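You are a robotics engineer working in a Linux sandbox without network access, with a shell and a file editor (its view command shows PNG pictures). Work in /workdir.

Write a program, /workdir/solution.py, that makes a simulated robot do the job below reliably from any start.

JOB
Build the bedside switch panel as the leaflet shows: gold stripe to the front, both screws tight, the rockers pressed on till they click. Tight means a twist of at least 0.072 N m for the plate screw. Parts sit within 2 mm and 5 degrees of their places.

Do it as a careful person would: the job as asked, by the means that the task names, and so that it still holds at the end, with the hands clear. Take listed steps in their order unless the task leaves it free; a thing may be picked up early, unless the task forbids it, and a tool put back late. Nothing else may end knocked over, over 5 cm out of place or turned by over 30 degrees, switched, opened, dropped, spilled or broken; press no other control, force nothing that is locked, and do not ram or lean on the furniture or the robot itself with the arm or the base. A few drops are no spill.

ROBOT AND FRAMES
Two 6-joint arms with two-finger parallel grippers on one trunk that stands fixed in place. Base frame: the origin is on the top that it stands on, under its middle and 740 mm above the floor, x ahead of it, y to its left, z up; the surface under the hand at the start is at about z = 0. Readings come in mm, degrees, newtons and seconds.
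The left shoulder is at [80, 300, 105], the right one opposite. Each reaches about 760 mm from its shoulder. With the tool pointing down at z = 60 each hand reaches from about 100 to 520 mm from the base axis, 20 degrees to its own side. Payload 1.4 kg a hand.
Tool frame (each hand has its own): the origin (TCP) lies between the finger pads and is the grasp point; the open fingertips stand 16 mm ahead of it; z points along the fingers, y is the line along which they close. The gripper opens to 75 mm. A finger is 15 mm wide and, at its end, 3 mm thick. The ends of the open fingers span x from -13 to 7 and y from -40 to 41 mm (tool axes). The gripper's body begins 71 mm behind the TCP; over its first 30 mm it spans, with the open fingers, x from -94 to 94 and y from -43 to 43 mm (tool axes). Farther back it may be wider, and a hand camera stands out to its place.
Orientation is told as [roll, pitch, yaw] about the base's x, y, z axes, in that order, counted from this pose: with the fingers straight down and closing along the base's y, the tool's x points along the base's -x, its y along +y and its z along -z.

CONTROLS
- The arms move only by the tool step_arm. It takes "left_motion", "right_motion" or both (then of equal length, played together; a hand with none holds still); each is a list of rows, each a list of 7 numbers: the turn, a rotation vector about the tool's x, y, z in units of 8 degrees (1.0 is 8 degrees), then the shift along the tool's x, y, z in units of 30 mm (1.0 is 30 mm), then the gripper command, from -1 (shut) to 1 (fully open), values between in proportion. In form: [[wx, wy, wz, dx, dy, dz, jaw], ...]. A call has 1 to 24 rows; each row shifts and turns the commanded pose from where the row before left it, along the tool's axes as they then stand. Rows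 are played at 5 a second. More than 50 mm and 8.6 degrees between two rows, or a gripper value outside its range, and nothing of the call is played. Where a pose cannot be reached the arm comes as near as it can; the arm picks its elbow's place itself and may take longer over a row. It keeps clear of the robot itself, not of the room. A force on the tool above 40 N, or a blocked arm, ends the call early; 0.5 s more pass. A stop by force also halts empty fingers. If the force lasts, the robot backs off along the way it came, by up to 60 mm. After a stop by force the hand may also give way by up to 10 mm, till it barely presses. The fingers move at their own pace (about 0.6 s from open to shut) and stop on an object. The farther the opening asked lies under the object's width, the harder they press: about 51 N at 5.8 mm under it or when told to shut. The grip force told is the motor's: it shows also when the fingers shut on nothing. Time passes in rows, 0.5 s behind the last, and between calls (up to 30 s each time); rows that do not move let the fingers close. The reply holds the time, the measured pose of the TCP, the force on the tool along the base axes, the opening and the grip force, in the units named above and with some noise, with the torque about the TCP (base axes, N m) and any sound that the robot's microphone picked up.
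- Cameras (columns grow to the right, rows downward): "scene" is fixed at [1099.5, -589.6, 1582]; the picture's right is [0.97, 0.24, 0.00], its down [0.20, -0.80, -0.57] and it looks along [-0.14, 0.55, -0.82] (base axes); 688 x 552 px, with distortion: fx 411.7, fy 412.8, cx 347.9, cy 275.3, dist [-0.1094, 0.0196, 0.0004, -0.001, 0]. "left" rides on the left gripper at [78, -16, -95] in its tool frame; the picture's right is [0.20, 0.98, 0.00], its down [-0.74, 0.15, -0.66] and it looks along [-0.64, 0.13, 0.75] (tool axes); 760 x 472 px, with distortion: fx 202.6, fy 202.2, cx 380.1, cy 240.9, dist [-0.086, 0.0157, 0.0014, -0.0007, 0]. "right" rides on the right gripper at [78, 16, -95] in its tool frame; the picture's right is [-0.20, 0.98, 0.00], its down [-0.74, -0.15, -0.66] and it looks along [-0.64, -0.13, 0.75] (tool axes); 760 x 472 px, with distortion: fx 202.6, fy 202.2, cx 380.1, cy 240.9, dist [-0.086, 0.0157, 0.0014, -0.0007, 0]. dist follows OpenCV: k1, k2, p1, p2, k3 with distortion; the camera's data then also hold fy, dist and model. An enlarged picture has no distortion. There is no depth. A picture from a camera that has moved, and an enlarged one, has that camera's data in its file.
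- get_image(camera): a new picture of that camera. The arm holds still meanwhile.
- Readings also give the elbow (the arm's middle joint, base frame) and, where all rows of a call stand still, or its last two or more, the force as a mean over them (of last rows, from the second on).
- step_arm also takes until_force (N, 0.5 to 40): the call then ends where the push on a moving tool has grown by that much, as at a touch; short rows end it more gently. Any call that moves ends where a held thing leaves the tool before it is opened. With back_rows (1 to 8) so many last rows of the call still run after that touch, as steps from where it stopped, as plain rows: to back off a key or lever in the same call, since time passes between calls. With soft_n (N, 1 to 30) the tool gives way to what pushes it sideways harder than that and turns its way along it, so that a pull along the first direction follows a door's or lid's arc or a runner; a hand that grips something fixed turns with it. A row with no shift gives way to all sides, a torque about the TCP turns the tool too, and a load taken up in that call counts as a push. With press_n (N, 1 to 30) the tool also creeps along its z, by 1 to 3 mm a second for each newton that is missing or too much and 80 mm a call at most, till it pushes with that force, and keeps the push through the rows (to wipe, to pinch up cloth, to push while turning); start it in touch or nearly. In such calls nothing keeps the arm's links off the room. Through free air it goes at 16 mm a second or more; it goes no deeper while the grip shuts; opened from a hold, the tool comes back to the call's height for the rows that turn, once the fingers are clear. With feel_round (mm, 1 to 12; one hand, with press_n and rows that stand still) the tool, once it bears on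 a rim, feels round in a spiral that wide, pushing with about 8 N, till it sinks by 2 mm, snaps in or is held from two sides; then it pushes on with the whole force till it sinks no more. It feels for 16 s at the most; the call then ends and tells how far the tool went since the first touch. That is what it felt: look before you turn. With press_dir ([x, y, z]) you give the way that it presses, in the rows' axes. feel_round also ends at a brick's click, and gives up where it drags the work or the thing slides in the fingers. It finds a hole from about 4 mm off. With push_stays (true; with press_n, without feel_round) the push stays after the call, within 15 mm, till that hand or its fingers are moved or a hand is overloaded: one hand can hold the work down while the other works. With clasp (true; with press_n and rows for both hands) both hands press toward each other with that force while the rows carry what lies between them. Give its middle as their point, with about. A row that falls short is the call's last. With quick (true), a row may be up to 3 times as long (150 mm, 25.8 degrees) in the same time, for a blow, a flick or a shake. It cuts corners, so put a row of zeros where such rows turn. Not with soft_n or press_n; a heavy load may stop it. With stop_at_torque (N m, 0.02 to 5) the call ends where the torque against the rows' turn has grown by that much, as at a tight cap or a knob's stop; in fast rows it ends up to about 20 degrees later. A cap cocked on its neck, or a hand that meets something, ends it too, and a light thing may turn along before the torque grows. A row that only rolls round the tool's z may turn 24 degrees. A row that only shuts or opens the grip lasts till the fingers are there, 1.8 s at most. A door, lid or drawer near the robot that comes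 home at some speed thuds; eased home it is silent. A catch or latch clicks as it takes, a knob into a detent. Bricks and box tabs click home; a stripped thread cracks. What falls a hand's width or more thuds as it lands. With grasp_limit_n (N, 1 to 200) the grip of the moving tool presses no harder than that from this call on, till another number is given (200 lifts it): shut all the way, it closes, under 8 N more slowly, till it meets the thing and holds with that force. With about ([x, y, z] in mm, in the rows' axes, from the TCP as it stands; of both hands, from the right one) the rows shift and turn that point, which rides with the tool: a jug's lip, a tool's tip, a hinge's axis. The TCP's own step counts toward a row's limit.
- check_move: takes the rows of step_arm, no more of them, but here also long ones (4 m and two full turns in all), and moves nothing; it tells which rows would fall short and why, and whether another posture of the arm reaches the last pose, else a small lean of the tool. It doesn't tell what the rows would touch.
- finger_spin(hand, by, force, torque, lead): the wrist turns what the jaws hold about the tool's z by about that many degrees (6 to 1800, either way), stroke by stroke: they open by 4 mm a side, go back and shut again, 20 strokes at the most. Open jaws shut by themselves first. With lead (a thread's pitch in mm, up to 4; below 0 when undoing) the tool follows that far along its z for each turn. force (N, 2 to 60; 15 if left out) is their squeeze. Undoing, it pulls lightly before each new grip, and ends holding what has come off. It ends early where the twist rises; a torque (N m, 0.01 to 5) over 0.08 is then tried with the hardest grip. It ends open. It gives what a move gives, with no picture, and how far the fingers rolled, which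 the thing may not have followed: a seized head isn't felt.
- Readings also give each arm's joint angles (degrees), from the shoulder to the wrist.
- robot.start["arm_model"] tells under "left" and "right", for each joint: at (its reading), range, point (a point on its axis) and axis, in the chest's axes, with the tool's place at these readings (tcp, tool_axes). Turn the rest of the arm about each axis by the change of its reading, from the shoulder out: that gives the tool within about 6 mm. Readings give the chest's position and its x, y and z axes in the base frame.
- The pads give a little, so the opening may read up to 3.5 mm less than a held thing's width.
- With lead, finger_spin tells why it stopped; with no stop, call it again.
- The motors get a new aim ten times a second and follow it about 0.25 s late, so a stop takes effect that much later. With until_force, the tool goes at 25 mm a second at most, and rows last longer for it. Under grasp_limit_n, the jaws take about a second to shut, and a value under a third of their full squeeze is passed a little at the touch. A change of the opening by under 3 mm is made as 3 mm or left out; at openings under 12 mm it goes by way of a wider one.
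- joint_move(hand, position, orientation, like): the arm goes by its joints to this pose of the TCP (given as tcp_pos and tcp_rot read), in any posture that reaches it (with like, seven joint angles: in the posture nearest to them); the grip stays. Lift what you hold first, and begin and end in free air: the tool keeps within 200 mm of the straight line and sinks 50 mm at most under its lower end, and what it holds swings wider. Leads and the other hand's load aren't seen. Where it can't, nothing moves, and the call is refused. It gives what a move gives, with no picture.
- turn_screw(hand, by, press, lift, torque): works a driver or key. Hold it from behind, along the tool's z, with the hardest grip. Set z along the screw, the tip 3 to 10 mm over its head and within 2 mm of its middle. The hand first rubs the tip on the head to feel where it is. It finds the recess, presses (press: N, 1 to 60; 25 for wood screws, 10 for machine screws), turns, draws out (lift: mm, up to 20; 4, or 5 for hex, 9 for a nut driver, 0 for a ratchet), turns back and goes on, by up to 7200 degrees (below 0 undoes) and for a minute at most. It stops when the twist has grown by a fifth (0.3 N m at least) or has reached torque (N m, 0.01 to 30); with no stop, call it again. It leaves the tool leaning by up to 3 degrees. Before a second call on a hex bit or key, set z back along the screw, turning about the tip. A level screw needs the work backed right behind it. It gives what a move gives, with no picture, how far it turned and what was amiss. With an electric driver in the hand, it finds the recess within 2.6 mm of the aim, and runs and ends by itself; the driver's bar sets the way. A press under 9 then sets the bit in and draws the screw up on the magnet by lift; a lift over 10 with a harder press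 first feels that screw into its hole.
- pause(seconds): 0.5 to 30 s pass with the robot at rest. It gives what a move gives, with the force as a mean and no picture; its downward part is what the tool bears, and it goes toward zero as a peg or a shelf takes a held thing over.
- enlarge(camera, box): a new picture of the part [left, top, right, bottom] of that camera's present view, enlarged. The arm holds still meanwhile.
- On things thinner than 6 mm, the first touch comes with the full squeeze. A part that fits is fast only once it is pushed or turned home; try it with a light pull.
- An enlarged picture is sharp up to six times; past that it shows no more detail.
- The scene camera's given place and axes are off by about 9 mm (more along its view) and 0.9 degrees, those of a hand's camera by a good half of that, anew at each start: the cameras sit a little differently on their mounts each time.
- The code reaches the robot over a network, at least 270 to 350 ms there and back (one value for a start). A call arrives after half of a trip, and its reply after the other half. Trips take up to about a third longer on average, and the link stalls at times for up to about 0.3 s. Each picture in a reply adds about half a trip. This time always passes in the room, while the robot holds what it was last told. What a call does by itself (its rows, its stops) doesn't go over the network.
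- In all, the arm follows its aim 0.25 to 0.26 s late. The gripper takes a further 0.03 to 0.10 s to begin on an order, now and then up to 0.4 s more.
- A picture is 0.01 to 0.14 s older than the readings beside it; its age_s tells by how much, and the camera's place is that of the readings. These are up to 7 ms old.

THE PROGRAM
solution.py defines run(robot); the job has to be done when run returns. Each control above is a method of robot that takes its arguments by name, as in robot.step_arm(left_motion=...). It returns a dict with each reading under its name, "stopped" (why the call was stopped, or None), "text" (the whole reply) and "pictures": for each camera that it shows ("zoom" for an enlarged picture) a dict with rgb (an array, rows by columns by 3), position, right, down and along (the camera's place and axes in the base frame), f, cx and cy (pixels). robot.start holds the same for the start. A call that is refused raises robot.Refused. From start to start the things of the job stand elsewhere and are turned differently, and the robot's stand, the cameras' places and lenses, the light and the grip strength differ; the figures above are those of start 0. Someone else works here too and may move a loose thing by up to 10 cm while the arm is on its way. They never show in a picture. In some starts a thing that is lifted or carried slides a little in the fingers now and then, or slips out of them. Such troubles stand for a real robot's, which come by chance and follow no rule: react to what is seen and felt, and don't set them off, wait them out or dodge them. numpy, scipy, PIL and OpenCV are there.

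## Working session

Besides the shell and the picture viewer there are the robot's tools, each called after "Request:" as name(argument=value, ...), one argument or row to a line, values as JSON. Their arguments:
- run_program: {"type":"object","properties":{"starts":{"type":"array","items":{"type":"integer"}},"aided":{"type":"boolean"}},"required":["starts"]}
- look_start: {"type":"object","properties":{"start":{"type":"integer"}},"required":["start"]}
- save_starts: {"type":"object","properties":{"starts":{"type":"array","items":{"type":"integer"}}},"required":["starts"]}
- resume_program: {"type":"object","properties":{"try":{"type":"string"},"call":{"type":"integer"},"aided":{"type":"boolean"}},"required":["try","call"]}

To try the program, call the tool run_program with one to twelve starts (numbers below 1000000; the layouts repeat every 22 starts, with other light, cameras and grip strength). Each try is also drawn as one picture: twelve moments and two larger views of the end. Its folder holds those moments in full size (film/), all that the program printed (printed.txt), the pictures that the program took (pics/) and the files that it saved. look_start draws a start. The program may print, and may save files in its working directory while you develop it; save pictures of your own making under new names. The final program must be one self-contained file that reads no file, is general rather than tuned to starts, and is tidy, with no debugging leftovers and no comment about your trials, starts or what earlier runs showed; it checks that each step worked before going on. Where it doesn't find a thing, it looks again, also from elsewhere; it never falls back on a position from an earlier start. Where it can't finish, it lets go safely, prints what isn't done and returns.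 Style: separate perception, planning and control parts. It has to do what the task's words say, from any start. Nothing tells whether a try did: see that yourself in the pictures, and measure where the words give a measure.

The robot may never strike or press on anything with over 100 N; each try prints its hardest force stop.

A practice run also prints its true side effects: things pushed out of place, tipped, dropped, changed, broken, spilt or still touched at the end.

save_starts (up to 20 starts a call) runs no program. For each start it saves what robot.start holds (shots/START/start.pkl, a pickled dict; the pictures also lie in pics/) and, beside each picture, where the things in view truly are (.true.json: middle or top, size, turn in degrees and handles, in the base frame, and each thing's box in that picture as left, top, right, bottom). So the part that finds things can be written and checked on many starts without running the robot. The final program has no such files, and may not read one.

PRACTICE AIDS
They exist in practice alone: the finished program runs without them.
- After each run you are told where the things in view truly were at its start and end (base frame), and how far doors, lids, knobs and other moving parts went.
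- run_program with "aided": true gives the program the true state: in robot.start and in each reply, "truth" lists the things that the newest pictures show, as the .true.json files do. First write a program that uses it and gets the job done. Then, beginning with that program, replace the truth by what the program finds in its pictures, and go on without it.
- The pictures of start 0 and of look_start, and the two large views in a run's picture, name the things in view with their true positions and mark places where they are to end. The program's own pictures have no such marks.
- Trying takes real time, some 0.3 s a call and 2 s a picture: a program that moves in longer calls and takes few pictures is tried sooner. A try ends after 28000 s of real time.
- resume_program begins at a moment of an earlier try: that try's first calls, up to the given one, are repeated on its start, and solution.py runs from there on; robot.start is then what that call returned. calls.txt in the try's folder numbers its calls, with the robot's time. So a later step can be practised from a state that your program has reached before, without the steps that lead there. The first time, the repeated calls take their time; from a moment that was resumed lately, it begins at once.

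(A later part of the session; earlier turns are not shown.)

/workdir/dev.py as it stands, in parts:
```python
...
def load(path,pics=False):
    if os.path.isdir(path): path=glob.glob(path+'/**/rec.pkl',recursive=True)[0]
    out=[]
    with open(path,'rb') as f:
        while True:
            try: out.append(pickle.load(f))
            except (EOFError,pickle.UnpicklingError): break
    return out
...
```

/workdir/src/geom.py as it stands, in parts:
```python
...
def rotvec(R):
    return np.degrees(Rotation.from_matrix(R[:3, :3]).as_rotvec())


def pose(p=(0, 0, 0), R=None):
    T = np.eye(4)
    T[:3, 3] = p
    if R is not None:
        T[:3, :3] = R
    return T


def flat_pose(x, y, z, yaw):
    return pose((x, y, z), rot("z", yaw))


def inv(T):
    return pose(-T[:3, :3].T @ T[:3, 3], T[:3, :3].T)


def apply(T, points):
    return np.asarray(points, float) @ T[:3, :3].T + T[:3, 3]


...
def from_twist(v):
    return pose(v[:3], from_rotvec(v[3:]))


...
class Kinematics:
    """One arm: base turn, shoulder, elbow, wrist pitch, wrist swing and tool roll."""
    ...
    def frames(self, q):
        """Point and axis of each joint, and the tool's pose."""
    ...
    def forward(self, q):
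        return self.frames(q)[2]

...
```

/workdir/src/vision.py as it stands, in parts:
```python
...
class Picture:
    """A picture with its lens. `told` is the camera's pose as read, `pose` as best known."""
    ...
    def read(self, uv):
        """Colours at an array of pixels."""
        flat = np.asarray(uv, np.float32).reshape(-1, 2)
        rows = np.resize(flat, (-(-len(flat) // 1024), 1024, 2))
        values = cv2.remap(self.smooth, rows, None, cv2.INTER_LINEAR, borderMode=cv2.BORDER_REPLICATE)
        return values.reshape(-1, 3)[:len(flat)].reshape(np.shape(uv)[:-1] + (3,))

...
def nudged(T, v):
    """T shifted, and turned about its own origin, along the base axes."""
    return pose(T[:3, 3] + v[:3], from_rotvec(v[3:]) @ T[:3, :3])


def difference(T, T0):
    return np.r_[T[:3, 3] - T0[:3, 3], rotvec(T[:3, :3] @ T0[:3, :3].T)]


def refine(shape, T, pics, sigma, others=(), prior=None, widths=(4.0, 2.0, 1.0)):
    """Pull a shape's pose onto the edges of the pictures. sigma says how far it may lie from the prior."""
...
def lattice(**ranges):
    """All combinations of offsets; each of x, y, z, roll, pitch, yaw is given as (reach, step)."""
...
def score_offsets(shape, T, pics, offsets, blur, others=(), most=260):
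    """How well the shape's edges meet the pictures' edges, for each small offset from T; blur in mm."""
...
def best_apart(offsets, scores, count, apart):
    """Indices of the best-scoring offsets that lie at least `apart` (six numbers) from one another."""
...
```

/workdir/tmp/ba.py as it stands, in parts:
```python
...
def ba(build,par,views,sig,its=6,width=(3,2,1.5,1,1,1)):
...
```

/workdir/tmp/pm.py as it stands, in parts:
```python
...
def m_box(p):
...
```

```bash
cd /workdir && cat src/devlog.py dev.py tmp/base0.py tmp/e4.py tmp/pm.py vis.py show.py montage.py
```

```text
import pickle as _pickle, os as _os
class Rec:
    """dev: wraps the robot and records all replies"""
    def __init__(self, robot):
        self._r = robot; self.start = robot.start; self.Refused = robot.Refused; self.n = 0
        self._f = open('rec.pkl', 'wb'); self._save('start', {}, robot.start)
    def _save(self, name, kw, r):
        d = dict(r)
        if d.get('pictures'):
            d['pictures'] = {c: {k: (cv2.imencode('.png', v, [cv2.IMWRITE_PNG_COMPRESSION, 1])[1] if k == 'rgb' else v) for k, v in p.items()} for c, p in d['pictures'].items()}
        _pickle.dump((self.n, name, kw, d, time.time()), self._f); self._f.flush()
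    def note(self, what, **kw):
        _pickle.dump((self.n, 'note:' + what, kw, {}, time.time()), self._f); self._f.flush()
    def __getattr__(self, name):
        def call(**kw):
            self.n += 1
            r = getattr(self._r, name)(**kw)
            self._save(name, kw, r)
            return r
        return call
import pickle,glob,cv2,numpy as np,os
np.set_printoptions(precision=2,suppress=True,linewidth=190)
def load(path,pics=False):
    if os.path.isdir(path): path=glob.glob(path+'/**/rec.pkl',recursive=True)[0]
    out=[]
    with open(path,'rb') as f:
        while True:
            try: out.append(pickle.load(f))
            except (EOFError,pickle.UnpicklingError): break
    return out
def pic(p):
    p=dict(p)
    if p['rgb'].ndim<3: p['rgb']=cv2.imdecode(p['rgb'],cv2.IMREAD_COLOR)
    return p
def save(name,rgb): cv2.imwrite(name,rgb[...,::-1])

def project(p,X):
    R=np.array([p['right'],p['down'],p['along']]); c=(np.asarray(X,float).reshape(-1,3)-p['position'])@R.T
    x,y=c[:,0]/c[:,2],c[:,1]/c[:,2]
    if 'dist' in p:
        k1,k2,p1,p2,k3=p['dist'];r2=x*x+y*y;g=1+k1*r2+k2*r2*r2
        x,y=x*g+2*p1*x*y+p2*(r2+2*x*x),y*g+p1*(r2+2*y*y)+2*p2*x*y
    return np.c_[p['f']*x+p['cx'],p.get('fy',p['f'])*y+p['cy']]
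def tool(p,yaw=0,lean=0,swing=0):
    return pose(p,rot('z',yaw)@rot('y',-lean)@rot('x',swing)@DOWN)
class A0:
    def __init__(s,robot,side):
        s.r=robot;s.side=side;s.k=Kinematics(side);s.last=robot.start;s.jaw=1
        s.cmd=s.read()
        s.cam0=robot.start['pictures'][side]
        p=s.cam0
        s.mount=inv(s.read())@pose(p['position'],np.array([p['right'],p['down'],p['along']]).T)
    def read(s): return reading_pose(s.last[s.side+'_tcp_pos'],s.last[s.side+'_tcp_rot'])
    def sync(s,T):
        s.last=s.r.joint_move(hand=s.side,position=T[:3,3].tolist(),orientation=reading_angles(T).tolist());s.cmd=T
    def rows(s,poses,jaw=None,**kw):
        if jaw is not None: s.jaw=jaw
        rows=[]
        for T in poses:
            v=twist(inv(s.cmd)@T);s.cmd=T
            rows.append([*(v[3:]/8),*(v[:3]/30),s.jaw])
        for i in range(0,len(rows),24):
            s.last=s.r.step_arm(**{s.side+'_motion':[[float(x) for x in r] for r in rows[i:i+24]]},**kw)
            if s.last['stopped']: print('stopped',s.last['stopped']);break
        return s.last
    def line(s,T,step=25,turn=6,**kw):
        v=twist(inv(s.cmd)@T);n=int(max(np.linalg.norm(v[:3])/step,np.linalg.norm(v[3:])/turn))+1
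        return s.rows([blend(s.cmd,T,(i+1)/n) for i in range(n)]+[T],**kw)
    def wide(s):
        return s.r.get_image(camera=s.side)['pictures'][s.side]
    def zoom(s,X,pad=4,cam=None):
        if cam is None:
            C=s.read()@s.mount;p=dict(s.cam0,position=C[:3,3],right=C[:3,0],down=C[:3,1],along=C[:3,2])
        else: p=s.r.start['pictures'][cam]
        uv=project(p,X);h,w=p['rgb'].shape[:2]
        lo=np.clip(uv.min(0)-pad,0,[w-20,h-20]);hi=np.clip(uv.max(0)+pad,lo+20,[w,h])
        return s.r.enlarge(camera=cam or s.side,box=[int(v) for v in (*lo,*hi)])['pictures']['zoom']
def corners(c,size,yaw=0):
    return apply(flat_pose(*c,yaw),np.array([[i,j,k] for i in(-.5,.5) for j in(-.5,.5) for k in(-.5,.5)])*size)

def run(robot):
    robot=Rec(robot)
    rng=np.random.default_rng(int(robot.start['pictures']['scene']['position'][0]))
    t=[t for t in robot.start['truth'] if t['name']=='wall box'][0]
    B=flat_pose(t['centre'][0],t['centre'][1],0,t['yaw'])
    hull=np.array([[x,y,z] for x in(-94,94) for y in(-65,65) for z in(-71,-101)]+[[110,y,z] for y in(-40,40) for z in(-70,-130)]+[[0,y,16] for y in(-42,42)]+[[x,y,-240] for x in(-100,10) for y in (-50,50)])
    def safe(T):
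        p=apply(T,hull)
        return (p[:,2]>70).all() and ((p[:,0]>345-p[:,2]*0.42)|(np.abs(p[:,1])>260)).all() and (p[:,1]<350).all()
    for side,sg in (('right',-1),('left',1)):
        a=A0(robot,side);a.sync(a.cmd)
        home=tool((400,sg*293,120));a.line(home)
        a.zoom(corners(apply(a.read(),[0,0,5]),[30,95,35]))
        a.rows([a.cmd]*5,jaw=-1);a.zoom(corners(apply(a.read(),[0,0,5]),[30,50,35]));a.wide()
        a.rows([a.cmd]*5,jaw=0.2);a.zoom(corners(apply(a.read(),[0,0,5]),[30,70,35]))
        a.rows([a.cmd]*5,jaw=1)
        if side=='right':
            d=unit(np.array([430,-330,150])-robot.start['pictures']['scene']['position'])
            z=unit(np.array([0,0,-1.])+d[2]*d);T=pose((430,-330,150),np.array([d,np.cross(z,d),z]).T)
            for k,Tk in enumerate((T,T@pose(R=rot('z',90)),T@pose(R=rot('z',-90)))):
                if a.k.margin(Tk)<1 or robot.start['pictures']['scene']['f']<600: continue
                a.line(Tk);a.zoom(corners(apply(a.read(),[0,0,-70]),[150,150,150]),cam='scene');a.zoom(corners(apply(a.read(),[0,0,-25]),[70,70,70]),cam='scene')
            a.line(home)
        a.line(tool((450,sg*180,140),-sg*20,15))
        n=0
        for k in range(20000):
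            T=tool((rng.uniform(380,600),sg*rng.uniform(-100,200),rng.uniform(90,200)),-sg*30+rng.uniform(-100,100),rng.uniform(-10,40),rng.uniform(-25,25))
            if a.k.margin(T)<5 or not safe(T): continue
            C=T@a.mount;c=apply(inv(C),corners((*B[:2,3],47),[269,105,0],t['yaw']))
            if (c[:,2]<30).any() or (np.abs(c[:,0]/c[:,2])>1.8).any() or (c[:,1]/c[:,2]<-1.15).any() or (c[:,1]/c[:,2]>0.3).any(): continue
            if not all(a.k.margin(blend(a.cmd,T,f))>1 and safe(blend(a.cmd,T,f)) for f in np.linspace(0,1,12)): continue
            a.line(T);a.wide()
            for e in (-1,1): a.zoom(corners(apply(B,[e*105,0,35]),[70,115,30],t['yaw']))
            n+=1
            if n==22: break
        a.line(tool((450,sg*180,140),-sg*20,15));a.line(home)
# parametric models (origin: middle of the underside)
def m_box(p):
    s=Shape();L,W,H,w,f=p['L']/2,p['W']/2,p['H'],p['wall'],p['floor']
    s.block((-L,L),(-W,W),(0,H),fillet=p['fil'],corner=p['cor'],filled=False)
    s.rim((-L+w,L-w),(-W+w,W-w),H,Z,-1)
    s.rim((-L+w,L-w),(-W+w,W-w),f,Z,0,weight=0.4)
    s.cuboid((-L,L),(-W,W),(0,f))
    for k in (-1,1):
        s.cuboid((-L,L),(k*W,k*(W-w)),(0,H));s.cuboid((k*L,k*(L-w)),(-W,W),(0,H))
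        s.block(sorted((k*p['lx'],k*(L-w+2))),(-p['ly'],p['ly']),(f,p['lz']),foot=1)
        s.circle((k*p['sx'],0,p['lz']),p['sr'],Z,-1)
        s.rod(k*p['px'],p['py'],(p['lz']+.5,p['lz']+5),p['pr'])
        s.circle((k*p['px'],p['py'],p['pz']),p['pt'],Z,1,count=8)
    a,b,c,d=p['ra'],p['rb'],p['ra']+p['rw'],p['rb']+p['rw']
    s.block((-c,c),(-d,d),(f,p['rz']),corner=1.5,foot=1,filled=False);s.rim((-a,a),(-b,b),p['rz'],Z,-1);s.rim((-a,a),(-b,b),f,Z,0)
    for k in (-1,1): s.cuboid((-c,c),(k*b,k*d),(f,p['rz']));s.cuboid((k*a,k*c),(-d,d),(f,p['rz']))
    return s
P_box=dict(L=269,W=105,H=47,wall=4,floor=4,fil=0.3,cor=2,lx=104,ly=31,lz=34,sx=120,sr=3,px=111,py=19,pr=3,pz=43,pt=1.5,ra=27,rb=10.5,rw=2.5,rz=9)
def m_grid(p):
    s=Shape();L,W,H=p['L']/2,p['W']/2,p['H']
    s.block((-L,L),(-W,W),(0,H),fillet=p['fil'],corner=p['cor'],foot=1,filled=False)
    pt,b,y=p['pitch'],p['bar']/2,p['oy']
    e=[-4*pt+k*pt for k in range(7)]+[4*pt]
    for a,c in zip(e,e[1:]):
        s.rim((a+b,c-b),(-y,y),H,Z,-1);s.rim((a+b,c-b),(-y,y),0,-Z,-1)
    for a in e[1:-1]: s.cuboid((a-b,a+b),(-y,y),(0,H))
    for k in (-1,1):
        s.cuboid((-L,L),(k*y,k*W),(0,H));s.cuboid((k*(4*pt-b),k*L),(-W,W),(0,H))
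        s.circle((k*p['sx'],0,H),p['sr'],Z,-1);s.circle((k*p['px'],p['py'],H),p['pr'],Z,-1)
    return s
P_grid=dict(L=256,W=60,H=5,fil=0.3,cor=2,pitch=25,bar=2,oy=20,sx=120,sr=3,px=111,py=19,pr=3.4)
def m_cover(p):
    s=Shape();L,W,H=p['L']/2,p['W']/2,p['H']
    s.block((-L,L),(-W,W),(p['z0'],H),fillet=p['fil'],corner=p['cor'],foot=1,filled=False)
    x,y=p['ox'],p['oy']
    s.rim((-x,x),(-y,y),H,Z,-1);s.rim((-x,x),(-y,y),p['z1'],-Z,-1)
    s.rim((-p['gx'],p['gx']),(p['g0'],p['g1']),H,Z,0)
    for k in (-1,1):
        s.cuboid((-L,L),(k*y,k*W),(max(p['z0'],p['z1']),H));s.cuboid((k*x,k*L),(-W,W),(max(p['z0'],p['z1']),H))
        s.circle((k*p['sx'],0,H),p['sr'],Z,-1)
    return s
P_cover=dict(L=269,W=105,H=8,z0=3.5,z1=3.5,fil=0.5,cor=3,ox=101,oy=24,gx=100,g0=-38,g1=-33.5,sx=120,sr=3)
def m_term(p):
    s=Shape();L,W,H=p['L']/2,p['W']/2,p['H']
    s.block((-L,L),(-W,W),(0,H),fillet=p['fil'],foot=1)
    for k in range(-2,3): s.circle((k*p['pitch'],0,H+p['dz']),p['r'])
    return s
P_term=dict(L=52,W=20,H=20,fil=0.5,pitch=10,r=2.7,dz=0.1)
def m_mod(p):
    s=Shape()
    s.block((-p['bx'],p['bx']),(-p['by'],p['by']),(0,p['f0']),corner=0.5,foot=0.6)
    s.block((-p['fx'],p['fx']),(-p['fy'],p['fy']),(p['f0'],p['f1']),foot=1)
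    s.block((-p['tx'],p['tx']),(-p['ty'],p['ty']),(p['f1'],p['H']),fillet=p['fil'],foot=0.5)
    if 'kx' in p: s.block((-p['kx'],p['kx']),(-p['ky'],p['ky']),(p['H'],p['kz']),fillet=p['kf'],foot=1)
    if 'jx' in p:
        a,b,c,d,e=p['jx'],p['j1'],p['j0'],p['jn'],p['j2']
        q=[(-a,b),(a,b),(a,c),(d,c),(d,e),(-d,e),(-d,c),(-a,c),(-a,b)]
        for u,v in zip(q,q[1:]): s.line((*u,p['H']+.1),(*v,p['H']+.1),Z)
    if 'hx' in p:
        for k in (-1,1): s.circle((k*p['hx'],0,p['H']+p['hz']),p['hr'])
    return s
P_sw=dict(bx=11,by=19.5,f0=16,fx=12,fy=28,f1=17.5,tx=12,ty=23,H=26.5,fil=1,kx=5,ky=9,kz=30.5,kf=0.8)
P_jack=dict(bx=11,by=19.5,f0=16,fx=12,fy=28,f1=17.5,tx=12,ty=23,H=26.5,fil=1,jx=6,j1=4,j0=-4.4,jn=2.8,j2=-6.8)
P_sock=dict(bx=23.5,by=19.5,f0=16,fx=24.5,fy=28,f1=17.5,tx=24.5,ty=23,H=26.5,fil=1,hx=9.5,hr=2.4,hz=0.1)
def m_rocker(p):
    return Shape().block((-p['x'],p['x']),(-p['y'],p['y']),(0,p['H']),fillet=p['fil'],corner=p['cor'],foot=1)
P_rocker=dict(x=11,y=22,H=11,fil=1,cor=1)
from dev import *
from montage import montage
def draw(pic,items,scale=1,gamma=0.7):
    im=(255*(pic.rgb[...,::-1]/255.)**gamma).astype(np.uint8)
    im=cv2.resize(im,None,fx=scale,fy=scale,interpolation=cv2.INTER_CUBIC) if scale!=1 else np.ascontiguousarray(im)
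    for k,it in enumerate(items):
        t=it if not isinstance(it,tuple) else TRACE(it[0],it[1],pic,5.0,it[2] if len(it)>2 else ())
        col=[(0,255,0),(255,0,255),(0,255,255),(255,255,0),(0,0,255)][k%5]
        for u in t.uv: cv2.circle(im,tuple(np.round(((u+.5)*scale-.5)*16).astype(int)),14,col,-1,cv2.LINE_AA,4)
    return im
import sys
from dev import *
from montage import montage
def show(run,ns,cols=3,w=None,out='tmp/m1.png'):
    L={x[0]:x for x in load(run) if x[3].get('pictures')}
    ims=[]
    for n in ns:
        if n not in L: continue
        for c,p in L[n][3]['pictures'].items():
            i=pic(p)['rgb'][...,::-1].copy();cv2.putText(i,f'{n} {c}',(5,18),0,0.55,(0,255,255),1);ims.append(i)
    cv2.imwrite(out,montage(ims,cols,w))
if __name__=='__main__':
    show(sys.argv[1],[int(a) for a in sys.argv[4:]],int(sys.argv[2]),int(sys.argv[3]) or None)
import sys,cv2,numpy as np
def montage(ims,cols,w=None):
    if w: ims=[cv2.resize(i,(w,int(i.shape[0]*w/i.shape[1])),interpolation=cv2.INTER_AREA if w<i.shape[1] else cv2.INTER_CUBIC) for i in ims]
    H=max(i.shape[0] for i in ims);W=max(i.shape[1] for i in ims)
    rows=(len(ims)+cols-1)//cols
    out=np.zeros((rows*H,cols*W,3),np.uint8)
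    for k,i in enumerate(ims):
        out[k//cols*H:k//cols*H+i.shape[0],k%cols*W:k%cols*W+i.shape[1]]=i
    return out
if __name__=='__main__':
    out,cols,w=sys.argv[1],int(sys.argv[2]),int(sys.argv[3])
    ims=[]
    for f in sys.argv[4:]:
        i=cv2.imread(f); cv2.putText(i,f[-34:],(5,18),0,0.55,(0,255,255),1); ims.append(i)
    cv2.imwrite(out,montage(ims,cols,w or None))
```

View /workdir/start0/pics/000_scene.png

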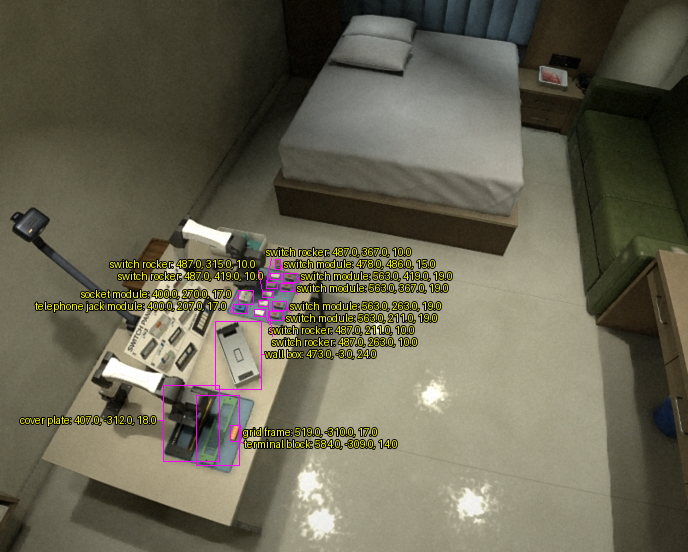

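```bash
cd /workdir && cat tmp/ba.py tmp/ba1.py tmp/top.py; ls data runs/008_start1 runs/008_start1/film | head -60; ./py - <<'E'
from dev import *
L=load('runs/008_start1')
print(len(L))
for x in L[:30]: print(x[0],x[1],list(x[3].get('pictures',{})), x[3].get('time_s'))
for t in L[0][3]['truth']: print(t)
E
```

```text
import vis,sys
from vis import *
exec(open('src/geom.py').read());exec(open('src/vision.py').read());exec(open('tmp/pm.py').read())
vis.TRACE=Trace
def groups(run):
    out=[];last=None
    for x in load(run):
        if x[3].get('pictures') and x[0]>0:
            p=Picture(pic(list(x[3]['pictures'].values())[0]));p.n=x[0]
            if last is None or np.abs(p.told-last.told).max()>0.6 or np.abs(p.told-last.told)[:3,:3].max()>.003: out.append([])
            out[-1].append(p);last=p
    return out
def ba(build,par,views,sig,its=6,width=(3,2,1.5,1,1,1)):
    par=dict(par);p0=dict(par);names=list(par)
    for it in range(its):
        s=build(par);pert=[build(dict(par,**{n:par[n]+.02})) for n in names]
        K=len(names);N=K+6*len(views);H=np.zeros((N,N));g=np.zeros(N);w=width[min(it,len(width)-1)]
        for i,n in enumerate(names):
            k=sig.get(n,1.5)**-2;H[i,i]+=k;g[i]-=k*(par[n]-p0[n])
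        for vi,v in enumerate(views):
            T=v['T'];idx=np.r_[:K,K+6*vi+np.arange(6)]
            H[idx[K:],idx[K:]]+=0.01
            for p in v['pics']:
                t=Trace(s,T,p,4.0)
                if len(t.uv)<3: continue
                eye=apply(inv(T),p.pose[:3,3])
                Jn=np.einsum('ni,nij->nj',t.normal,t.motion(T[:3,3]))
                Jp=np.stack([dot(Jn[:,:3],apply(T,q.outline(t.index,t.fraction,eye)[0])-t.points)/.02 if len(q.edges)==len(s.edges) else 0*t.weight for q in pert],1)
                off,st=t.peaks(int(2.5*w)+1)
                b=st*np.exp(-.5*(off/w)**2);b/=b.sum(1,keepdims=True)+.3
                tr=t.weight*b.sum(1)/(3*w*w);tg=(b*off).sum(1)/(b.sum(1)+1e-9)
                J=np.c_[Jp,Jn];H[np.ix_(idx,idx)]+=J.T@(J*tr[:,None]);g[idx]+=J.T@(tr*tg)
        d=np.linalg.solve(H,g)*1.4;sd=np.sqrt(np.diag(np.linalg.inv(H)))
        for i,n in enumerate(names): par[n]+=d[i]
        for vi,v in enumerate(views): v['T']=nudged(v['T'],d[K+6*vi:K+6*vi+6])
    print(' '.join(f'{n}={par[n]:.2f}({sd[i]:.2f})' for i,n in enumerate(names)))
    return par
def init(build,par,T,gs,big=True):
    views=[];s=build(par)
    for g in gs:
        pics=[p for p in g if not p.dist.any() and len(Trace(s,T,p).uv)>20]
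        if not pics: continue
        if big:
            wide=[p for p in g if p.dist.any()]
            off=lattice(x=(21,3),y=(21,3),z=(12,4),yaw=(4,2),roll=(3,3),pitch=(3,3))
            sc=score_offsets(s,T,wide,off,2.5)
            fs=[refine(s,refine(s,nudged(T,off[i]),wide,[20]*3+[5]*3,widths=(4,4,3,2,1)).pose,pics,[20]*3+[5]*3,widths=(6,4,3,2,1)) for i in best_apart(off,sc,4,np.r_[4,4,4,2,2,2])]
            f=max(fs,key=lambda f:f.support)
        else:
            f=locate(s,T,pics,lattice(x=(16,1),y=(16,1),z=(8,2),yaw=(4,2)),1.0,[20]*3+[3]*3)
            f=refine(s,f.pose,pics,[20]*3+[3]*3,widths=(5,4,3,2,1))
        print([p.n for p in pics],round(f.support,2),difference(f.pose,T))
        views.append(dict(pics=pics,T=f.pose,sup=f.support))
    return views
def sheet(build,par,views,ns,out='tmp/m1.png',cols=3):
    s=build(par);ims=[draw(p,[(s,v['T'])]) for v in views for p in v['pics'] if p.n in ns]
    cv2.imwrite(out,montage(ims,cols,660))
exec(open('tmp/ba.py').read())
G=groups('runs/006_start1');print([g[0].n for g in G])
V={}
V['grid']=init(m_grid,P_grid,flat_pose(515,-316,14,90),G[:5]);pg=ba(m_grid,P_grid,V['grid'],dict(L=.01,fil=.2,cor=.2),10)
V['cover']=init(m_cover,P_cover,flat_pose(403,-316,14,90),G[:2]+G[3:5]);pc=ba(m_cover,P_cover,V['cover'],dict(L=.01,H=.001,fil=.3,cor=.2),10,(6,5,4,3,2,1))
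V['box']=init(m_box,P_box,flat_pose(504,17,0,52),G[5:8]+G[14:17]);pb=ba(m_box,P_box,V['box'],dict(L=.01,H=.01,fil=.3,cor=.3),14,(8,8,6,5,4,3,2,1))
ims=[draw(p,[(b(q),v['T'])]) for k,b,q,ns in (('grid',m_grid,pg,[24,25]),('cover',m_cover,pc,[7,39]),('box',m_box,pb,[54,55,62,101,108])) for v in V[k] for p in v['pics'] if p.n in ns]
cv2.imwrite('tmp/m1.png',montage(ims,3,660))
from vis import *
exec(open('src/geom.py').read());exec(open('src/vision.py').read())
L={x[0]:x for x in load('runs/006_start1') if x[3].get('pictures')}
def P(n): return Picture(pic(list(L[n][3]['pictures'].values())[0]))
def pts(n,uvs,z,c,yaw,off=(0,0)):
    p=P(n);uv=(np.array(uvs,float)-off)*760/660
    print(n,apply(inv(flat_pose(*c,0,yaw)),p.on_level(uv,z))[:,:2].round(1).tolist())
pts(9,[(703,527),(862,737),(872,545),(968,690),(988,527),(999,525),(819,559),(822,637)],19,(515,-316),90,(660,410))
pts(10,[(1880,481),(1814,712),(1715,545),(1690,698),(1474,582),(1464,585),(1773,541),(1805,611)],19,(515,-316),90,(1320,410))
pts(5,[(768,214),(835,308),(1206,111),(1182,242),(773,273),(1235,175),(817,356),(1233,283),(849,329),(851,336),(1176,270)],22,(403,-316),90,(660,0))
pts(54,[(763,120),(786,131)],47,(504,17),52,(660,0))
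pts(54,[(922,203),(1108,132),(981,97),(1065,120)],35,(504,17),52,(660,0))
pts(55,[(1602,135),(1680,118),(1650,256),(1714,243)],8,(504,17),52,(1320,0))
pts(56,[(256,697),(440,667),(353,704)],35,(504,17),52,(0,410))
pts(56,[(251,610),(425,578),(221,657),(486,608)],4,(504,17),52,(0,410))
pts(56,[(222,760),(514,714)],47,(504,17),52,(0,410))
pts(11,[(104,1025),(479,975),(134,1110),(492,1064),(160,1067),(443,1029)],24,(580,-316),90,(0,820))
pts(73,[(265,933),(391,958),(253,1146),(356,1168),(286,1035),(344,1047),(284,1076),(298,1090),(324,1095)],30.5,(400,207),90,(0,820))
pts(74,[(864,934),(1085,998),(808,1139),(1000,1179),(901,1067),(979,1086),(857,1075),(1026,1060)],30.5,(400,270),90,(660,820))
pts(92,[(929,196),(1053,219),(891,347),(993,370)],30.5,(563,263),90,(660,0))
pts(92,[(941,276),(991,283),(930,331),(976,339)],34.5,(563,263),90,(660,0))
data:

runs/008_start1:
calls.txt
film
film.png
pics
printed.txt
rec.pkl
solution.py

runs/008_start1/film:
00_0s.png
01_19s.png
02_39s.png
03_57s.png
04_78s.png
05_96s.png
06_113s.png
07_140s.png
08_165s.png
09_197s.png
10_232s.png
11_263s.png
213
0 start ['scene', 'right', 'left'] 0.0
1 joint_move [] 1.1
2 step_arm [] 2.3
3 enlarge ['zoom'] None
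4 step_arm [] 5.1
5 enlarge ['zoom'] None
6 get_image ['right'] None
7 step_arm [] 8.4
8 enlarge ['zoom'] None
9 step_arm [] 11.0
10 step_arm [] 13.9
11 enlarge ['zoom'] None
12 enlarge ['zoom'] None
13 step_arm [] 19.0
14 enlarge ['zoom'] None
15 enlarge ['zoom'] None
16 step_arm [] 25.7
17 step_arm [] 28.1
18 enlarge ['zoom'] None
19 enlarge ['zoom'] None
20 step_arm [] 32.6
21 step_arm [] 34.8
22 step_arm [] 39.5
23 get_image ['right'] None
24 enlarge ['zoom'] None
25 enlarge ['zoom'] None
26 step_arm [] 46.6
27 get_image ['right'] None
28 enlarge ['zoom'] None
29 enlarge ['zoom'] None
{'name': 'wall box', 'centre': [504.0, 17.0, 24.0], 'size': [269.0, 105.0, 47.0], 'yaw': 52.0, 'tilt': 0, 'foot_top_z': [0.0, 47.0]}
{'name': 'grid frame', 'centre': [515.0, -316.0, 17.0], 'size': [256.0, 60.0, 5.0], 'yaw': 90.0, 'tilt': 0, 'foot_top_z': [14.0, 19.0]}
{'name': 'switch module', 'centre': [563.0, 211.0, 19.0], 'size': [24.0, 56.0, 30.0], 'yaw': 90.0, 'tilt': 0, 'foot_top_z': [4.0, 35.0]}
{'name': 'switch module', 'centre': [563.0, 263.0, 19.0], 'size': [24.0, 56.0, 30.0], 'yaw': 90.0, 'tilt': 0, 'foot_top_z': [4.0, 35.0]}
{'name': 'cover plate', 'centre': [403.0, -316.0, 18.0], 'size': [269.0, 105.0, 8.0], 'yaw': 90.0, 'tilt': 0, 'foot_top_z': [14.0, 22.0]}
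{'name': 'switch module', 'centre': [563.0, 315.0, 19.0], 'size': [24.0, 56.0, 30.0], 'yaw': 90.0, 'tilt': 0, 'foot_top_z': [4.0, 35.0]}
{'name': 'switch module', 'centre': [581.0, 418.0, 19.0], 'size': [24.0, 56.0, 30.0], 'yaw': -30.0, 'tilt': 0, 'foot_top_z': [4.0, 35.0]}
{'name': 'switch module', 'centre': [469.0, 481.0, 15.0], 'size': [24.0, 56.0, 30.0], 'yaw': -89.0, 'tilt': 0, 'foot_top_z': [0.0, 31.0]}
{'name': 'terminal block', 'centre': [580.0, -316.0, 14.0], 'size': [52.0, 20.0, 20.0], 'yaw': 90.0, 'tilt': 0, 'foot_top_z': [4.0, 24.0]}
{'name': 'telephone jack module', 'centre': [400.0, 207.0, 17.0], 'size': [24.0, 56.0, 26.0], 'yaw': 90.0, 'tilt': 0, 'foot_top_z': [4.0, 31.0]}
{'name': 'socket module', 'centre': [400.0, 270.0, 17.0], 'size': [49.0, 56.0, 26.0], 'yaw': 90.0, 'tilt': 0, 'foot_top_z': [4.0, 31.0]}
{'name': 'switch rocker', 'centre': [487.0, 211.0, 10.0], 'size': [22.0, 44.0, 11.0], 'yaw': 90.0, 'tilt': 0, 'foot_top_z': [4.0, 15.0]}
{'name': 'switch rocker', 'centre': [487.0, 419.0, 10.0], 'size': [22.0, 44.0, 11.0], 'yaw': 90.0, 'tilt': 0, 'foot_top_z': [4.0, 15.0]}
{'name': 'switch rocker', 'centre': [487.0, 263.0, 10.0], 'size': [22.0, 44.0, 11.0], 'yaw': 90.0, 'tilt': 0, 'foot_top_z': [4.0, 15.0]}
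{'name': 'switch rocker', 'centre': [471.0, 308.0, 10.0], 'size': [22.0, 44.0, 11.0], 'yaw': 59.0, 'tilt': 0, 'foot_top_z': [4.0, 15.0]}
{'name': 'switch rocker', 'centre': [487.0, 367.0, 10.0], 'size': [22.0, 44.0, 11.0], 'yaw': 90.0, 'tilt': 0, 'foot_top_z': [4.0, 15.0]}
```

```bash
cd /workdir && cat > tmp/c1.py <<'E'
exec(open('tmp/ba.py').read())
import pickle
PB=dict(L=269,W=105,H=47,wall=3.8,floor=6,fil=0.3,cor=1.7,lx=104,ly=30,lz=39.8,sx=120,sr=2.7,px=110,py=19,pr=3,pz=46.7,pt=1.5,ra=26.5,rb=10.5,rw=3,rz=10.6)
s=m_box(PB)
st=sys.argv[1]
L=load('runs/008_start'+st)
t=[t for t in L[0][3]['truth'] if t['name']=='wall box'][0]
B=flat_pose(t['centre'][0],t['centre'][1],0,t['yaw'])
out=[]
for i,x in enumerate(L):
    if x[1]=='get_image' and i+2<len(L) and L[i+1][1]=='enlarge' and L[i+2][1]=='enlarge':
        side=x[2]['camera'];r=L[i-1][3]
        wide=[Picture(pic(x[3]['pictures'][side]))];pics=[Picture(pic(L[i+k][3]['pictures']['zoom'])) for k in (1,2)]
        off=lattice(x=(27,3),y=(27,3),z=(16,4),yaw=(4,2),roll=(3,3),pitch=(3,3))
        sc=score_offsets(s,B,wide,off,2.5)
        fs=[refine(s,refine(s,nudged(B,off[j]),wide,[20]*3+[5]*3,widths=(4,4,3,2,1)).pose,pics+wide,[20]*3+[5]*3,widths=(6,4,3,2,1,1)) for j in best_apart(off,sc,4,np.r_[4,4,4,2,2,2])]
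        f=max(fs,key=lambda f:f.support)
        q=np.delete(r[side+'_joint angles'],2)
        out.append(dict(n=x[0],side=side,q=q,told=pics[0].told,told_w=wide[0].told,T=f.pose,cov=f.covariance,sup=f.support,r={k:v for k,v in r.items() if k.startswith(side)},B=B,stopped=r['stopped']))
        print(x[0],side,q,round(f.support,2),difference(f.pose,B),np.sqrt(np.diag(f.covariance)).max().round(2),flush=True)
pickle.dump(out,open(f'data/c008_{st}.pkl','wb'))
E
(OMP_NUM_THREADS=1 ./py tmp/c1.py 1 > tmp/o1.txt 2>&1 &) ; OMP_NUM_THREADS=1 ./py tmp/c1.py 3 > tmp/o3.txt 2>&1;  OMP_NUM_THREADS=1 ./py tmp/c1.py 7 > tmp/o7.txt 2>&1; cat tmp/o1.txt; wc -l tmp/o?.txt
```

```text
23 right [  18.6   23.4   71.6   74.8   72.9 -105.5] 0.7 [ -4.8  -14.99  -3.45  -0.82   3.84  -1.95] 0.08
27 right [10.3 19.5 70.3 81.7 69.3 13. ] 0.76 [-6.58 -7.84 -0.72  0.15  4.09 -2.02] 0.07
31 right [37.7 29.7 58.2 67.5 98.5 70.1] 0.79 [-6.72 -7.96 -0.82 -0.12  2.63 -1.64] 0.06
35 right [21.2 27.7 69.7 66.1 88.1 -0.1] 0.68 [-4.12 -6.92  1.33  0.05  3.35 -1.94] 0.06
39 right [25.1 32.2 46.7 79.2 74.2 26.8] 0.76 [-12.86  -7.74  -0.69   0.1    3.93  -1.6 ] 0.09
43 right [  7.8  22.4  63.   85.2  53.3 -69.9] 0.7 [-13.95 -12.34  -4.06  -0.24   4.77  -1.36] 0.08
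47 right [  4.3  28.3  57.8  83.   59.4 -87.8] 0.71 [-9.26 -9.74 -1.34 -0.15  4.41 -1.63] 0.11
51 right [ 29.2   7.5  79.2  59.7  96.6 -31.3] 0.76 [-11.43  -9.41  -5.84   0.07   3.23  -1.71] 0.05
55 right [ 32.7  23.7  75.4  52.3 111.6  48.6] 0.77 [-3.84 -2.09 -0.07  0.4   2.35 -1.47] 0.06
60 right [  13.9   39.4   44.5   85.1   63.2 -110. ] 0.72 [ -7.1  -12.98  -0.3   -0.68   4.15  -1.79] 0.08
64 right [ 27.2   0.1  96.5  46.   79.8 -59.7] 0.77 [-12.03 -12.78  -9.74  -0.22   3.91  -1.57] 0.08
68 right [ 11.9  10.1  80.9  56.5  80.6 -51.9] 0.64 [-10.2   -5.32  -2.52   0.64   4.06  -1.81] 0.09
72 right [ 19.2  10.9  80.4  67.   89.7 -33.6] 0.59 [-8.5  -8.24 -4.01 -0.14  3.6  -1.81] 0.06
76 right [ 40.7  10.1  79.2  63.5  96.6 -40.2] 0.78 [ -9.96 -16.78  -6.24  -0.72   3.04  -1.71] 0.07
80 right [ 28.2  25.8  59.7  71.5 101.3  18.1] 0.77 [-5.25 -7.76 -0.88  0.14  2.94 -2.04] 0.09
84 right [ 27.7  14.5  74.4  63.5  98.1 -77.9] 0.72 [ -7.12 -13.49  -3.71  -0.22   3.13  -2.13] 0.09
88 right [ 36.8  19.1  75.1  64.1  94.6 -39.1] 0.79 [ -9.72 -14.08  -4.21  -0.75   3.28  -1.76] 0.04
92 right [ 23.8  19.6  74.5  56.5  79.5 -20.6] 0.78 [-10.    -8.73  -1.82   0.24   3.87  -1.83] 0.04
96 right [ 9.9 38.8 41.9 84.4 69.1 16.8] 0.81 [-7.15 -3.47  5.18  0.43  4.15 -1.91] 0.07
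100 right [ 38.   31.6  59.5  58.2 104.5  42.9] 0.77 [-7.17 -5.32 -0.4   0.27  2.63 -1.67] 0.06
104 right [39.2 20.2 67.  59.4 80.5 -3.8] 0.74 [-15.46 -13.84  -5.31  -0.23   3.78  -1.12] 0.07
108 right [ 16.9  26.4  62.   63.5  75.5 -86.7] 0.7 [-9.47 -9.3  -0.79  0.02  3.95 -1.82] 0.09
124 left [ 19.3   6.5 108.6  31.1  90.6 -31. ] 0.69 [  4.08 -10.33   0.36   0.7   -1.93  -1.49] 0.05
128 left [ 19.2  20.2  81.8  74.6  66.2 -94.6] 0.59 [ -1.65 -16.85   1.89  -0.87  -2.48  -1.76] 0.1
132 left [ 28.   30.8  65.6  66.   83.  -14.1] 0.66 [  4.79 -13.94  -1.32  -0.2   -1.7   -1.69] 0.04
136 left [ 20.2   9.9  90.9  46.4  75.7 -50.2] 0.71 [  8.31 -10.49   2.99   0.26  -2.58  -1.23] 0.07
140 left [ 13.1  38.5  58.9  63.6  68.3 -69.8] 0.52 [ 3.84 -7.76 -3.88  0.13 -2.76 -1.34] 0.1
144 left [ 10.3  18.4  75.4  60.9  71.8 -13.8] 0.76 [ 8.67 -5.97 -0.36  0.53 -2.27 -1.28] 0.07
148 left [ 34.8  12.1  93.7  41.5  88.5 -40.8] 0.68 [  6.23 -14.87   4.04  -0.03  -2.2   -1.38] 0.05
152 left [24.3 36.1 50.1 79.  74.2 17.5] 0.64 [  7.98 -11.94  -0.79  -0.71  -1.6   -1.53] 0.05
156 left [ 26.9  28.   62.6  76.3  69.9 -28.9] 0.75 [  4.87 -18.54   2.34  -0.87  -2.16  -1.9 ] 0.04
160 left [  9.8  23.5  69.3  69.4  55.8 -70.5] 0.73 [  8.03 -10.33   1.22   0.11  -3.19  -1.17] 0.1
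164 left [ 18.9  17.2  76.3  81.5  68.3 -73.4] 0.7 [  1.2  -16.63   2.79  -0.52  -2.42  -1.74] 0.08
168 left [ 19.1   9.6  98.   43.   66.1 -35.1] 0.7 [  5.62 -14.5    4.77   0.02  -2.59  -1.54] 0.05
172 left [ 28.8  35.7  55.5  66.8  69.3 -15.6] 0.76 [  6.96 -15.91   1.03  -0.59  -2.16  -1.63] 0.04
176 left [ 13.8  10.8  86.8  51.3  68.8 -40.2] 0.75 [ 9.1  -8.84  2.22  0.44 -2.66 -1.28] 0.07
180 left [ 14.   34.   64.3  62.1  63.1 -67.3] 0.64 [  3.26 -11.92  -2.28  -0.02  -2.91  -1.61] 0.1
184 left [ 12.6  33.4  69.   65.1  72.7 -84. ] 0.56 [ 1.41 -7.36 -2.87  0.12 -2.79 -1.37] 0.1
188 left [ 29.6  16.7  78.5  72.8 104.7 -24.8] 0.47 [  2.31 -11.66  -2.39   0.05  -1.11  -1.45] 0.05
192 left [  13.1   33.2   67.8   66.    69.8 -101.8] 0.7 [ 1.25 -8.24 -3.38 -0.21 -2.87 -1.38] 0.08
196 left [18.9 13.7 97.8 43.  84.3 17.3] 0.73 [  4.77 -10.21   1.22   0.19  -1.77  -1.68] 0.05
200 left [ 21.9  26.1  56.8  76.9  71.9 -61. ] 0.76 [  6.38 -15.45   0.36  -0.26  -2.39  -1.73] 0.1
204 left [ 32.1  18.7  81.2  65.7  83.5 -61.1] 0.73 [  2.51 -16.07   1.6   -0.53  -2.1   -1.56] 0.05
208 left [ 18.3  35.9  58.1  60.7  86.8 -36.4] 0.74 [ 7.09 -5.   -4.34  0.52 -2.01 -1.2 ] 0.08
   44 tmp/o1.txt
   44 tmp/o3.txt
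   44 tmp/o7.txt
  132 total
```

```bash
cd /workdir && cat > tmp/c2.py <<'E'
from dev import *
exec(open('src/geom.py').read())
import pickle,sys
def torques(k,q):
    pts,ax,T=k.frames(q)
    masses=[(1.0,(pts[1]+pts[2])/2,1),(0.5,pts[2],1),(0.6,(pts[2]+pts[3])/2,2),(0.4,pts[3],2),(0.35,pts[4],3),(0.7,apply(T,[44,0,-110]),5)]
    tau=np.zeros(6)
    for m,p,j in masses:
        for i in range(j+1): tau[i]+=ax[i]@np.cross((p-pts[i])/1000,[0,0,-9.81*m])
    return tau
def fit(D,use,verbose=True):
    sides=['right','left'];K={s:Kinematics(s) for s in sides}
    M={s:[inv(K[s].forward(d['q']))@d['told'] for d in D if d['side']==s] for s in sides}
    M0={s:M[s][0] for s in sides}
    blocks=dict(off=(6,3.),mount=(6,np.r_[5,5,5,1,1,1.]),comp=(6,1.),gain=(6,1.),base=(6,np.r_[3,3,3,.5,.5,.5]),link=(5,2.),sgn=(6,.5),sin=(12,.5))
    names=[(s,b) for s in sides for b in use]
    sig=np.concatenate([np.ones(blocks[b][0])*blocks[b][1] for s,b in names]+[[.35,.35,.35]])
    def unpack(x):
        P={};i=0
        for s,b in names: P[s,b]=x[i:i+blocks[b][0]];i+=blocks[b][0]
        return P,x[i:]
    for d in D: d['tau']=torques(K[d['side']],d['q'])
    def res(x,raw=False):
        P,b=unpack(x);B=D[0]['B']@flat_pose(b[0],b[1],0,b[2]);R=[]
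        for d in D:
            s=d['side'];k=Kinematics(s);g=lambda n:P.get((s,n),np.zeros(blocks[n][0]))
            l=g('link');k.UPPER+=l[0];k.FORE=(245+l[1],60+l[2]);k.WRIST+=l[3];k.SHOULDER=(20+l[4],105)
            q=d['q']+g('off')+g('comp')*d['tau']+g('gain')*(d['q']-[20,20,70,65,90,0])/50+g('sgn')*np.tanh(d['tau']/.05)+g('sin')[:6]*np.sin(np.radians(2*d['q']))+g('sin')[6:]*np.cos(np.radians(2*d['q']))
            Bs=pose(K[s].base)
            C=Bs@from_twist(g('base'))@inv(Bs)@k.forward(q)@inv(K[s].forward(d['q']))@d['told']@from_twist(g('mount'))
            E=C@inv(d['told'])@d['T']
            R.append(np.r_[E[:3,3]-B[:3,3],rotvec(E[:3,:3]@B[:3,:3].T)])
        R=np.array(R)
        if raw: return R
        return np.r_[(R/[.4,.4,.4,.12,.12,.08]).ravel(),x/sig]
    r=least_squares(res,np.zeros(len(sig)),loss='soft_l1');R=res(r.x,True);P,b=unpack(r.x)
    print(use,'rms',np.sqrt((R**2).mean(0)),'med',np.median(np.abs(R),0))
    if verbose:
        for k,v in P.items(): print('   ',k,v)
        print('    box',b)
    return R
if __name__=='__main__':
  for st in sys.argv[1:]:
    D=[d for d in pickle.load(open(f'data/c008_{st}.pkl','rb')) if d['sup']>0.45]
    print('START',st,len(D))
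    fit(D,['off','mount']);fit(D,['off','mount','comp']);fit(D,['off','mount','comp','gain']);fit(D,['off','mount','comp','link','base'])
E
OMP_NUM_THREADS=1 ./py tmp/c2.py 1 3 7
```

```text
START 1 44
['off', 'mount'] rms [0.97 1.12 0.82 0.15 0.14 0.16] med [0.68 0.63 0.43 0.1  0.1  0.11]
    ('right', 'off') [ 1.55 -0.95  1.46 -3.25  0.07 -2.09]
    ('right', 'mount') [-2.06 -3.2   5.52 -0.35  0.01 -0.56]
    ('left', 'off') [-1.27 -0.32  1.01  1.17  0.26  1.62]
    ('left', 'mount') [ 1.47  2.72 -7.36 -0.36  0.31 -0.58]
    box [6.68 4.78 1.84]
['off', 'mount', 'comp'] rms [0.94 1.17 0.68 0.14 0.15 0.16] med [0.57 0.64 0.35 0.1  0.13 0.1 ]
    ('right', 'off') [ 1.12 -2.33  2.84 -3.62  0.06 -2.32]
    ('right', 'mount') [-1.65 -3.34  4.9  -0.16 -0.13 -0.39]
    ('right', 'comp') [ 0.    0.1  -0.12  0.38  0.37  0.12]
    ('left', 'off') [-0.84  0.39 -0.    1.55  0.21  1.74]
    ('left', 'mount') [ 1.88  1.48 -6.73 -0.19  0.32 -0.49]
    ('left', 'comp') [-0.   -0.03  0.    0.59  0.36 -0.29]
    box [3.29 1.98 1.42]
['off', 'mount', 'comp', 'gain'] rms [0.79 0.97 0.72 0.14 0.14 0.15] med [0.55 0.47 0.39 0.09 0.1  0.1 ]
    ('right', 'off') [ 0.97 -2.24  2.39 -3.7   0.1  -2.38]
    ('right', 'mount') [-1.54 -2.71  4.49 -0.3  -0.12 -0.31]
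    ('right', 'comp') [-0.    0.09  0.02 -0.06  0.12 -0.04]
    ('right', 'gain') [-0.14 -0.43 -0.55 -0.41 -0.1  -0.04]
    ('left', 'off') [-0.71  1.45 -1.39  1.75  0.13  1.6 ]
    ('left', 'mount') [ 1.76  1.7  -6.59 -0.28  0.22 -0.44]
    ('left', 'comp') [-0.   -0.11  0.17  0.05  0.3  -0.86]
    ('left', 'gain') [-0.99  0.19 -0.1  -0.2  -0.44 -0.27]
    box [2.73 0.15 1.26]
['off', 'mount', 'comp', 'link', 'base'] rms [0.73 0.97 0.44 0.1  0.1  0.16] med [0.44 0.48 0.28 0.06 0.06 0.11]
    ('right', 'off') [ 0.37 -0.23  0.36 -2.99 -0.22 -2.16]
    ('right', 'mount') [-1.5  -2.68  4.55 -0.05 -0.16 -0.31]
    ('right', 'comp') [-0.    0.04  0.02  0.27  0.49  0.16]
    ('right', 'link') [-1.45 -0.38 -0.36  1.29 -4.36]
    ('right', 'base') [-2.73  0.69  0.66 -0.18 -0.7   0.01]
    ('left', 'off') [-0.19 -0.53  0.27  1.86  0.03  1.68]
    ('left', 'mount') [ 1.91  3.71 -8.95 -0.14  0.23 -0.53]
    ('left', 'comp') [-0.    0.02  0.05  0.36  0.51 -0.13]
    ('left', 'link') [-1.57 -0.45  0.03  1.3  -2.99]
    ('left', 'base') [11.29 -1.48 -3.37  0.1  -0.42  0.01]
    box [-0.    0.01  0.59]
START 3 42
['off', 'mount'] rms [1.   1.33 1.04 0.19 0.14 0.16] med [0.65 0.81 0.67 0.11 0.1  0.12]
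    ('right', 'off') [ 1.19 -0.49  0.73  0.87  0.23 -1.93]
    ('right', 'mount') [ 5.26  1.13  3.6   0.08 -0.44 -0.62]
    ('left', 'off') [-1.03  0.13  0.58  4.22  0.76 -1.47]
    ('left', 'mount') [-2.98  0.35  0.84 -0.36  0.04  0.47]
    box [13.62 -0.34  0.89]
['off', 'mount', 'comp'] rms [0.79 1.28 0.97 0.18 0.12 0.15] med [0.5  0.78 0.56 0.13 0.09 0.11]
    ('right', 'off') [ 1.22 -1.36  1.93  0.71  0.28 -1.54]
    ('right', 'mount') [ 4.81  0.29  3.98  0.34 -0.31 -0.75]
    ('right', 'comp') [-0.    0.06 -0.21  0.23  0.66  0.08]
    ('left', 'off') [-1.06 -0.14  1.11  4.4   0.68 -1.42]
    ('left', 'mount') [-2.49 -1.26  1.43  0.13  0.    0.66]
    ('left', 'comp') [ 0.    0.   -0.17  1.09  0.92  0.02]
    box [14.35 -0.02  0.77]
['off', 'mount', 'comp', 'gain'] rms [0.65 1.19 0.94 0.18 0.12 0.15] med [0.4  0.51 0.5  0.12 0.06 0.1 ]
    ('right', 'off') [ 0.96 -0.78  1.82  0.73  0.3  -1.71]
    ('right', 'mount') [ 4.57  1.22  2.56  0.35 -0.26 -0.79]
    ('right', 'comp') [ 0.    0.07 -0.32  0.24  0.71 -0.13]
    ('right', 'gain') [-0.46 -0.16  0.06 -0.14  0.09 -0.09]
    ('left', 'off') [-0.92 -0.17  0.88  4.47  0.63 -1.43]
    ('left', 'mount') [-2.23 -0.12  0.67  0.16 -0.03  0.72]
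    ('left', 'comp') [ 0.    0.15 -0.37  1.27  0.92 -0.72]
    ('left', 'gain') [-0.69 -1.24  0.08  0.25 -0.06 -0.1 ]
    box [10.68 -0.16  0.66]
['off', 'mount', 'comp', 'link', 'base'] rms [0.63 1.06 0.63 0.11 0.11 0.14] med [0.31 0.55 0.37 0.08 0.08 0.11]
    ('right', 'off') [ 0.16  0.31  0.85  0.45  0.09 -1.7 ]
    ('right', 'mount') [ 4.5   1.37  2.97  0.39 -0.3  -0.6 ]
    ('right', 'comp') [-0.    0.02 -0.09  0.12  0.65  0.21]
    ('right', 'link') [-0.83  2.72  0.36 -1.84 -6.42]
    ('right', 'base') [ 8.76  0.13 -0.17 -0.01 -0.62  0.  ]
    ('left', 'off') [-0.15  0.83  0.05  4.36  0.12 -1.34]
    ('left', 'mount') [-2.34  0.32 -0.75  0.23  0.02  0.66]
    ('left', 'comp') [ 0.    0.02  0.05  0.77  1.18 -0.03]
    ('left', 'link') [-0.56  1.16  0.51  0.73 -5.58]
    ('left', 'base') [23.62 -2.02 -1.62  0.15 -1.23  0.01]
    box [ 0.08  0.03 -0.14]
START 7 39
['off', 'mount'] rms [0.58 1.18 0.59 0.11 0.14 0.14] med [0.38 0.62 0.35 0.07 0.06 0.08]
    ('right', 'off') [ 0.46 -0.43  0.39 -0.39  1.04  0.44]
    ('right', 'mount') [-2.19  4.82  1.89  1.14  0.12  0.26]
    ('left', 'off') [ 0.51  0.19 -0.36  0.53  1.52 -1.9 ]
    ('left', 'mount') [ 2.34 -3.85 -1.15 -0.02 -0.45  0.39]
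    box [0.17 0.28 0.3 ]
['off', 'mount', 'comp'] rms [0.64 1.05 0.45 0.1  0.11 0.13] med [0.4  0.42 0.32 0.06 0.07 0.07]
    ('right', 'off') [ 0.48 -0.72  1.18 -0.52  0.97  0.47]
    ('right', 'mount') [-2.63  4.71  1.79  1.17  0.08  0.19]
    ('right', 'comp') [-0.    0.03 -0.14  0.42 -0.08  0.32]
    ('left', 'off') [ 0.52 -0.33 -1.43  0.58  1.4  -1.94]
    ('left', 'mount') [ 2.73 -4.61 -0.54  0.21 -0.31  0.43]
    ('left', 'comp') [-0.    0.04  0.25  0.3   0.35 -0.03]
    box [0.03 0.2  0.29]
['off', 'mount', 'comp', 'gain'] rms [0.61 0.96 0.42 0.1  0.09 0.13] med [0.26 0.5  0.28 0.07 0.06 0.07]
    ('right', 'off') [ 0.46 -1.03  1.72 -0.24  1.09  0.32]
    ('right', 'mount') [-2.1   3.95  2.25  1.01  0.07  0.34]
    ('right', 'comp') [-0.    0.09 -0.34  0.26 -0.17  0.7 ]
    ('right', 'gain') [-0.02 -0.39 -0.04 -0.45 -0.01  0.06]
    ('left', 'off') [ 0.52 -0.44 -1.37  0.5   1.4  -1.81]
    ('left', 'mount') [ 2.94 -4.06 -0.58  0.14 -0.44  0.53]
    ('left', 'comp') [ 0.    0.07  0.26  0.13  0.27 -0.37]
    ('left', 'gain') [-0.26 -0.35 -0.18 -0.16 -0.14 -0.08]
    box [ 0.26 -0.    0.3 ]
['off', 'mount', 'comp', 'link', 'base'] rms [0.58 0.93 0.35 0.08 0.07 0.13] med [0.29 0.35 0.21 0.03 0.06 0.08]
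    ('right', 'off') [ 0.13  0.25  0.55 -0.9   0.92 -0.04]
    ('right', 'mount') [-2.81  2.54  2.29  1.21 -0.    0.68]
    ('right', 'comp') [-0.    0.02 -0.03  0.43  0.47  0.51]
    ('right', 'link') [-0.08 -0.22 -0.2  -0.86 -0.79]
    ('right', 'base') [-1.37  1.61  2.69 -0.06 -0.66  0.  ]
    ('left', 'off') [ 0.47 -0.24 -0.84  0.35  1.58 -1.88]
    ('left', 'mount') [ 3.1  -4.64 -1.16  0.27 -0.51  0.51]
    ('left', 'comp') [-0.    0.05  0.19  0.39  0.73 -0.02]
    ('left', 'link') [-0.28 -0.93 -0.09 -0.08  0.53]
    ('left', 'base') [ 1.6  -1.84  0.41 -0.23 -0.24 -0.01]
    box [-0.   0.   0.2]
```

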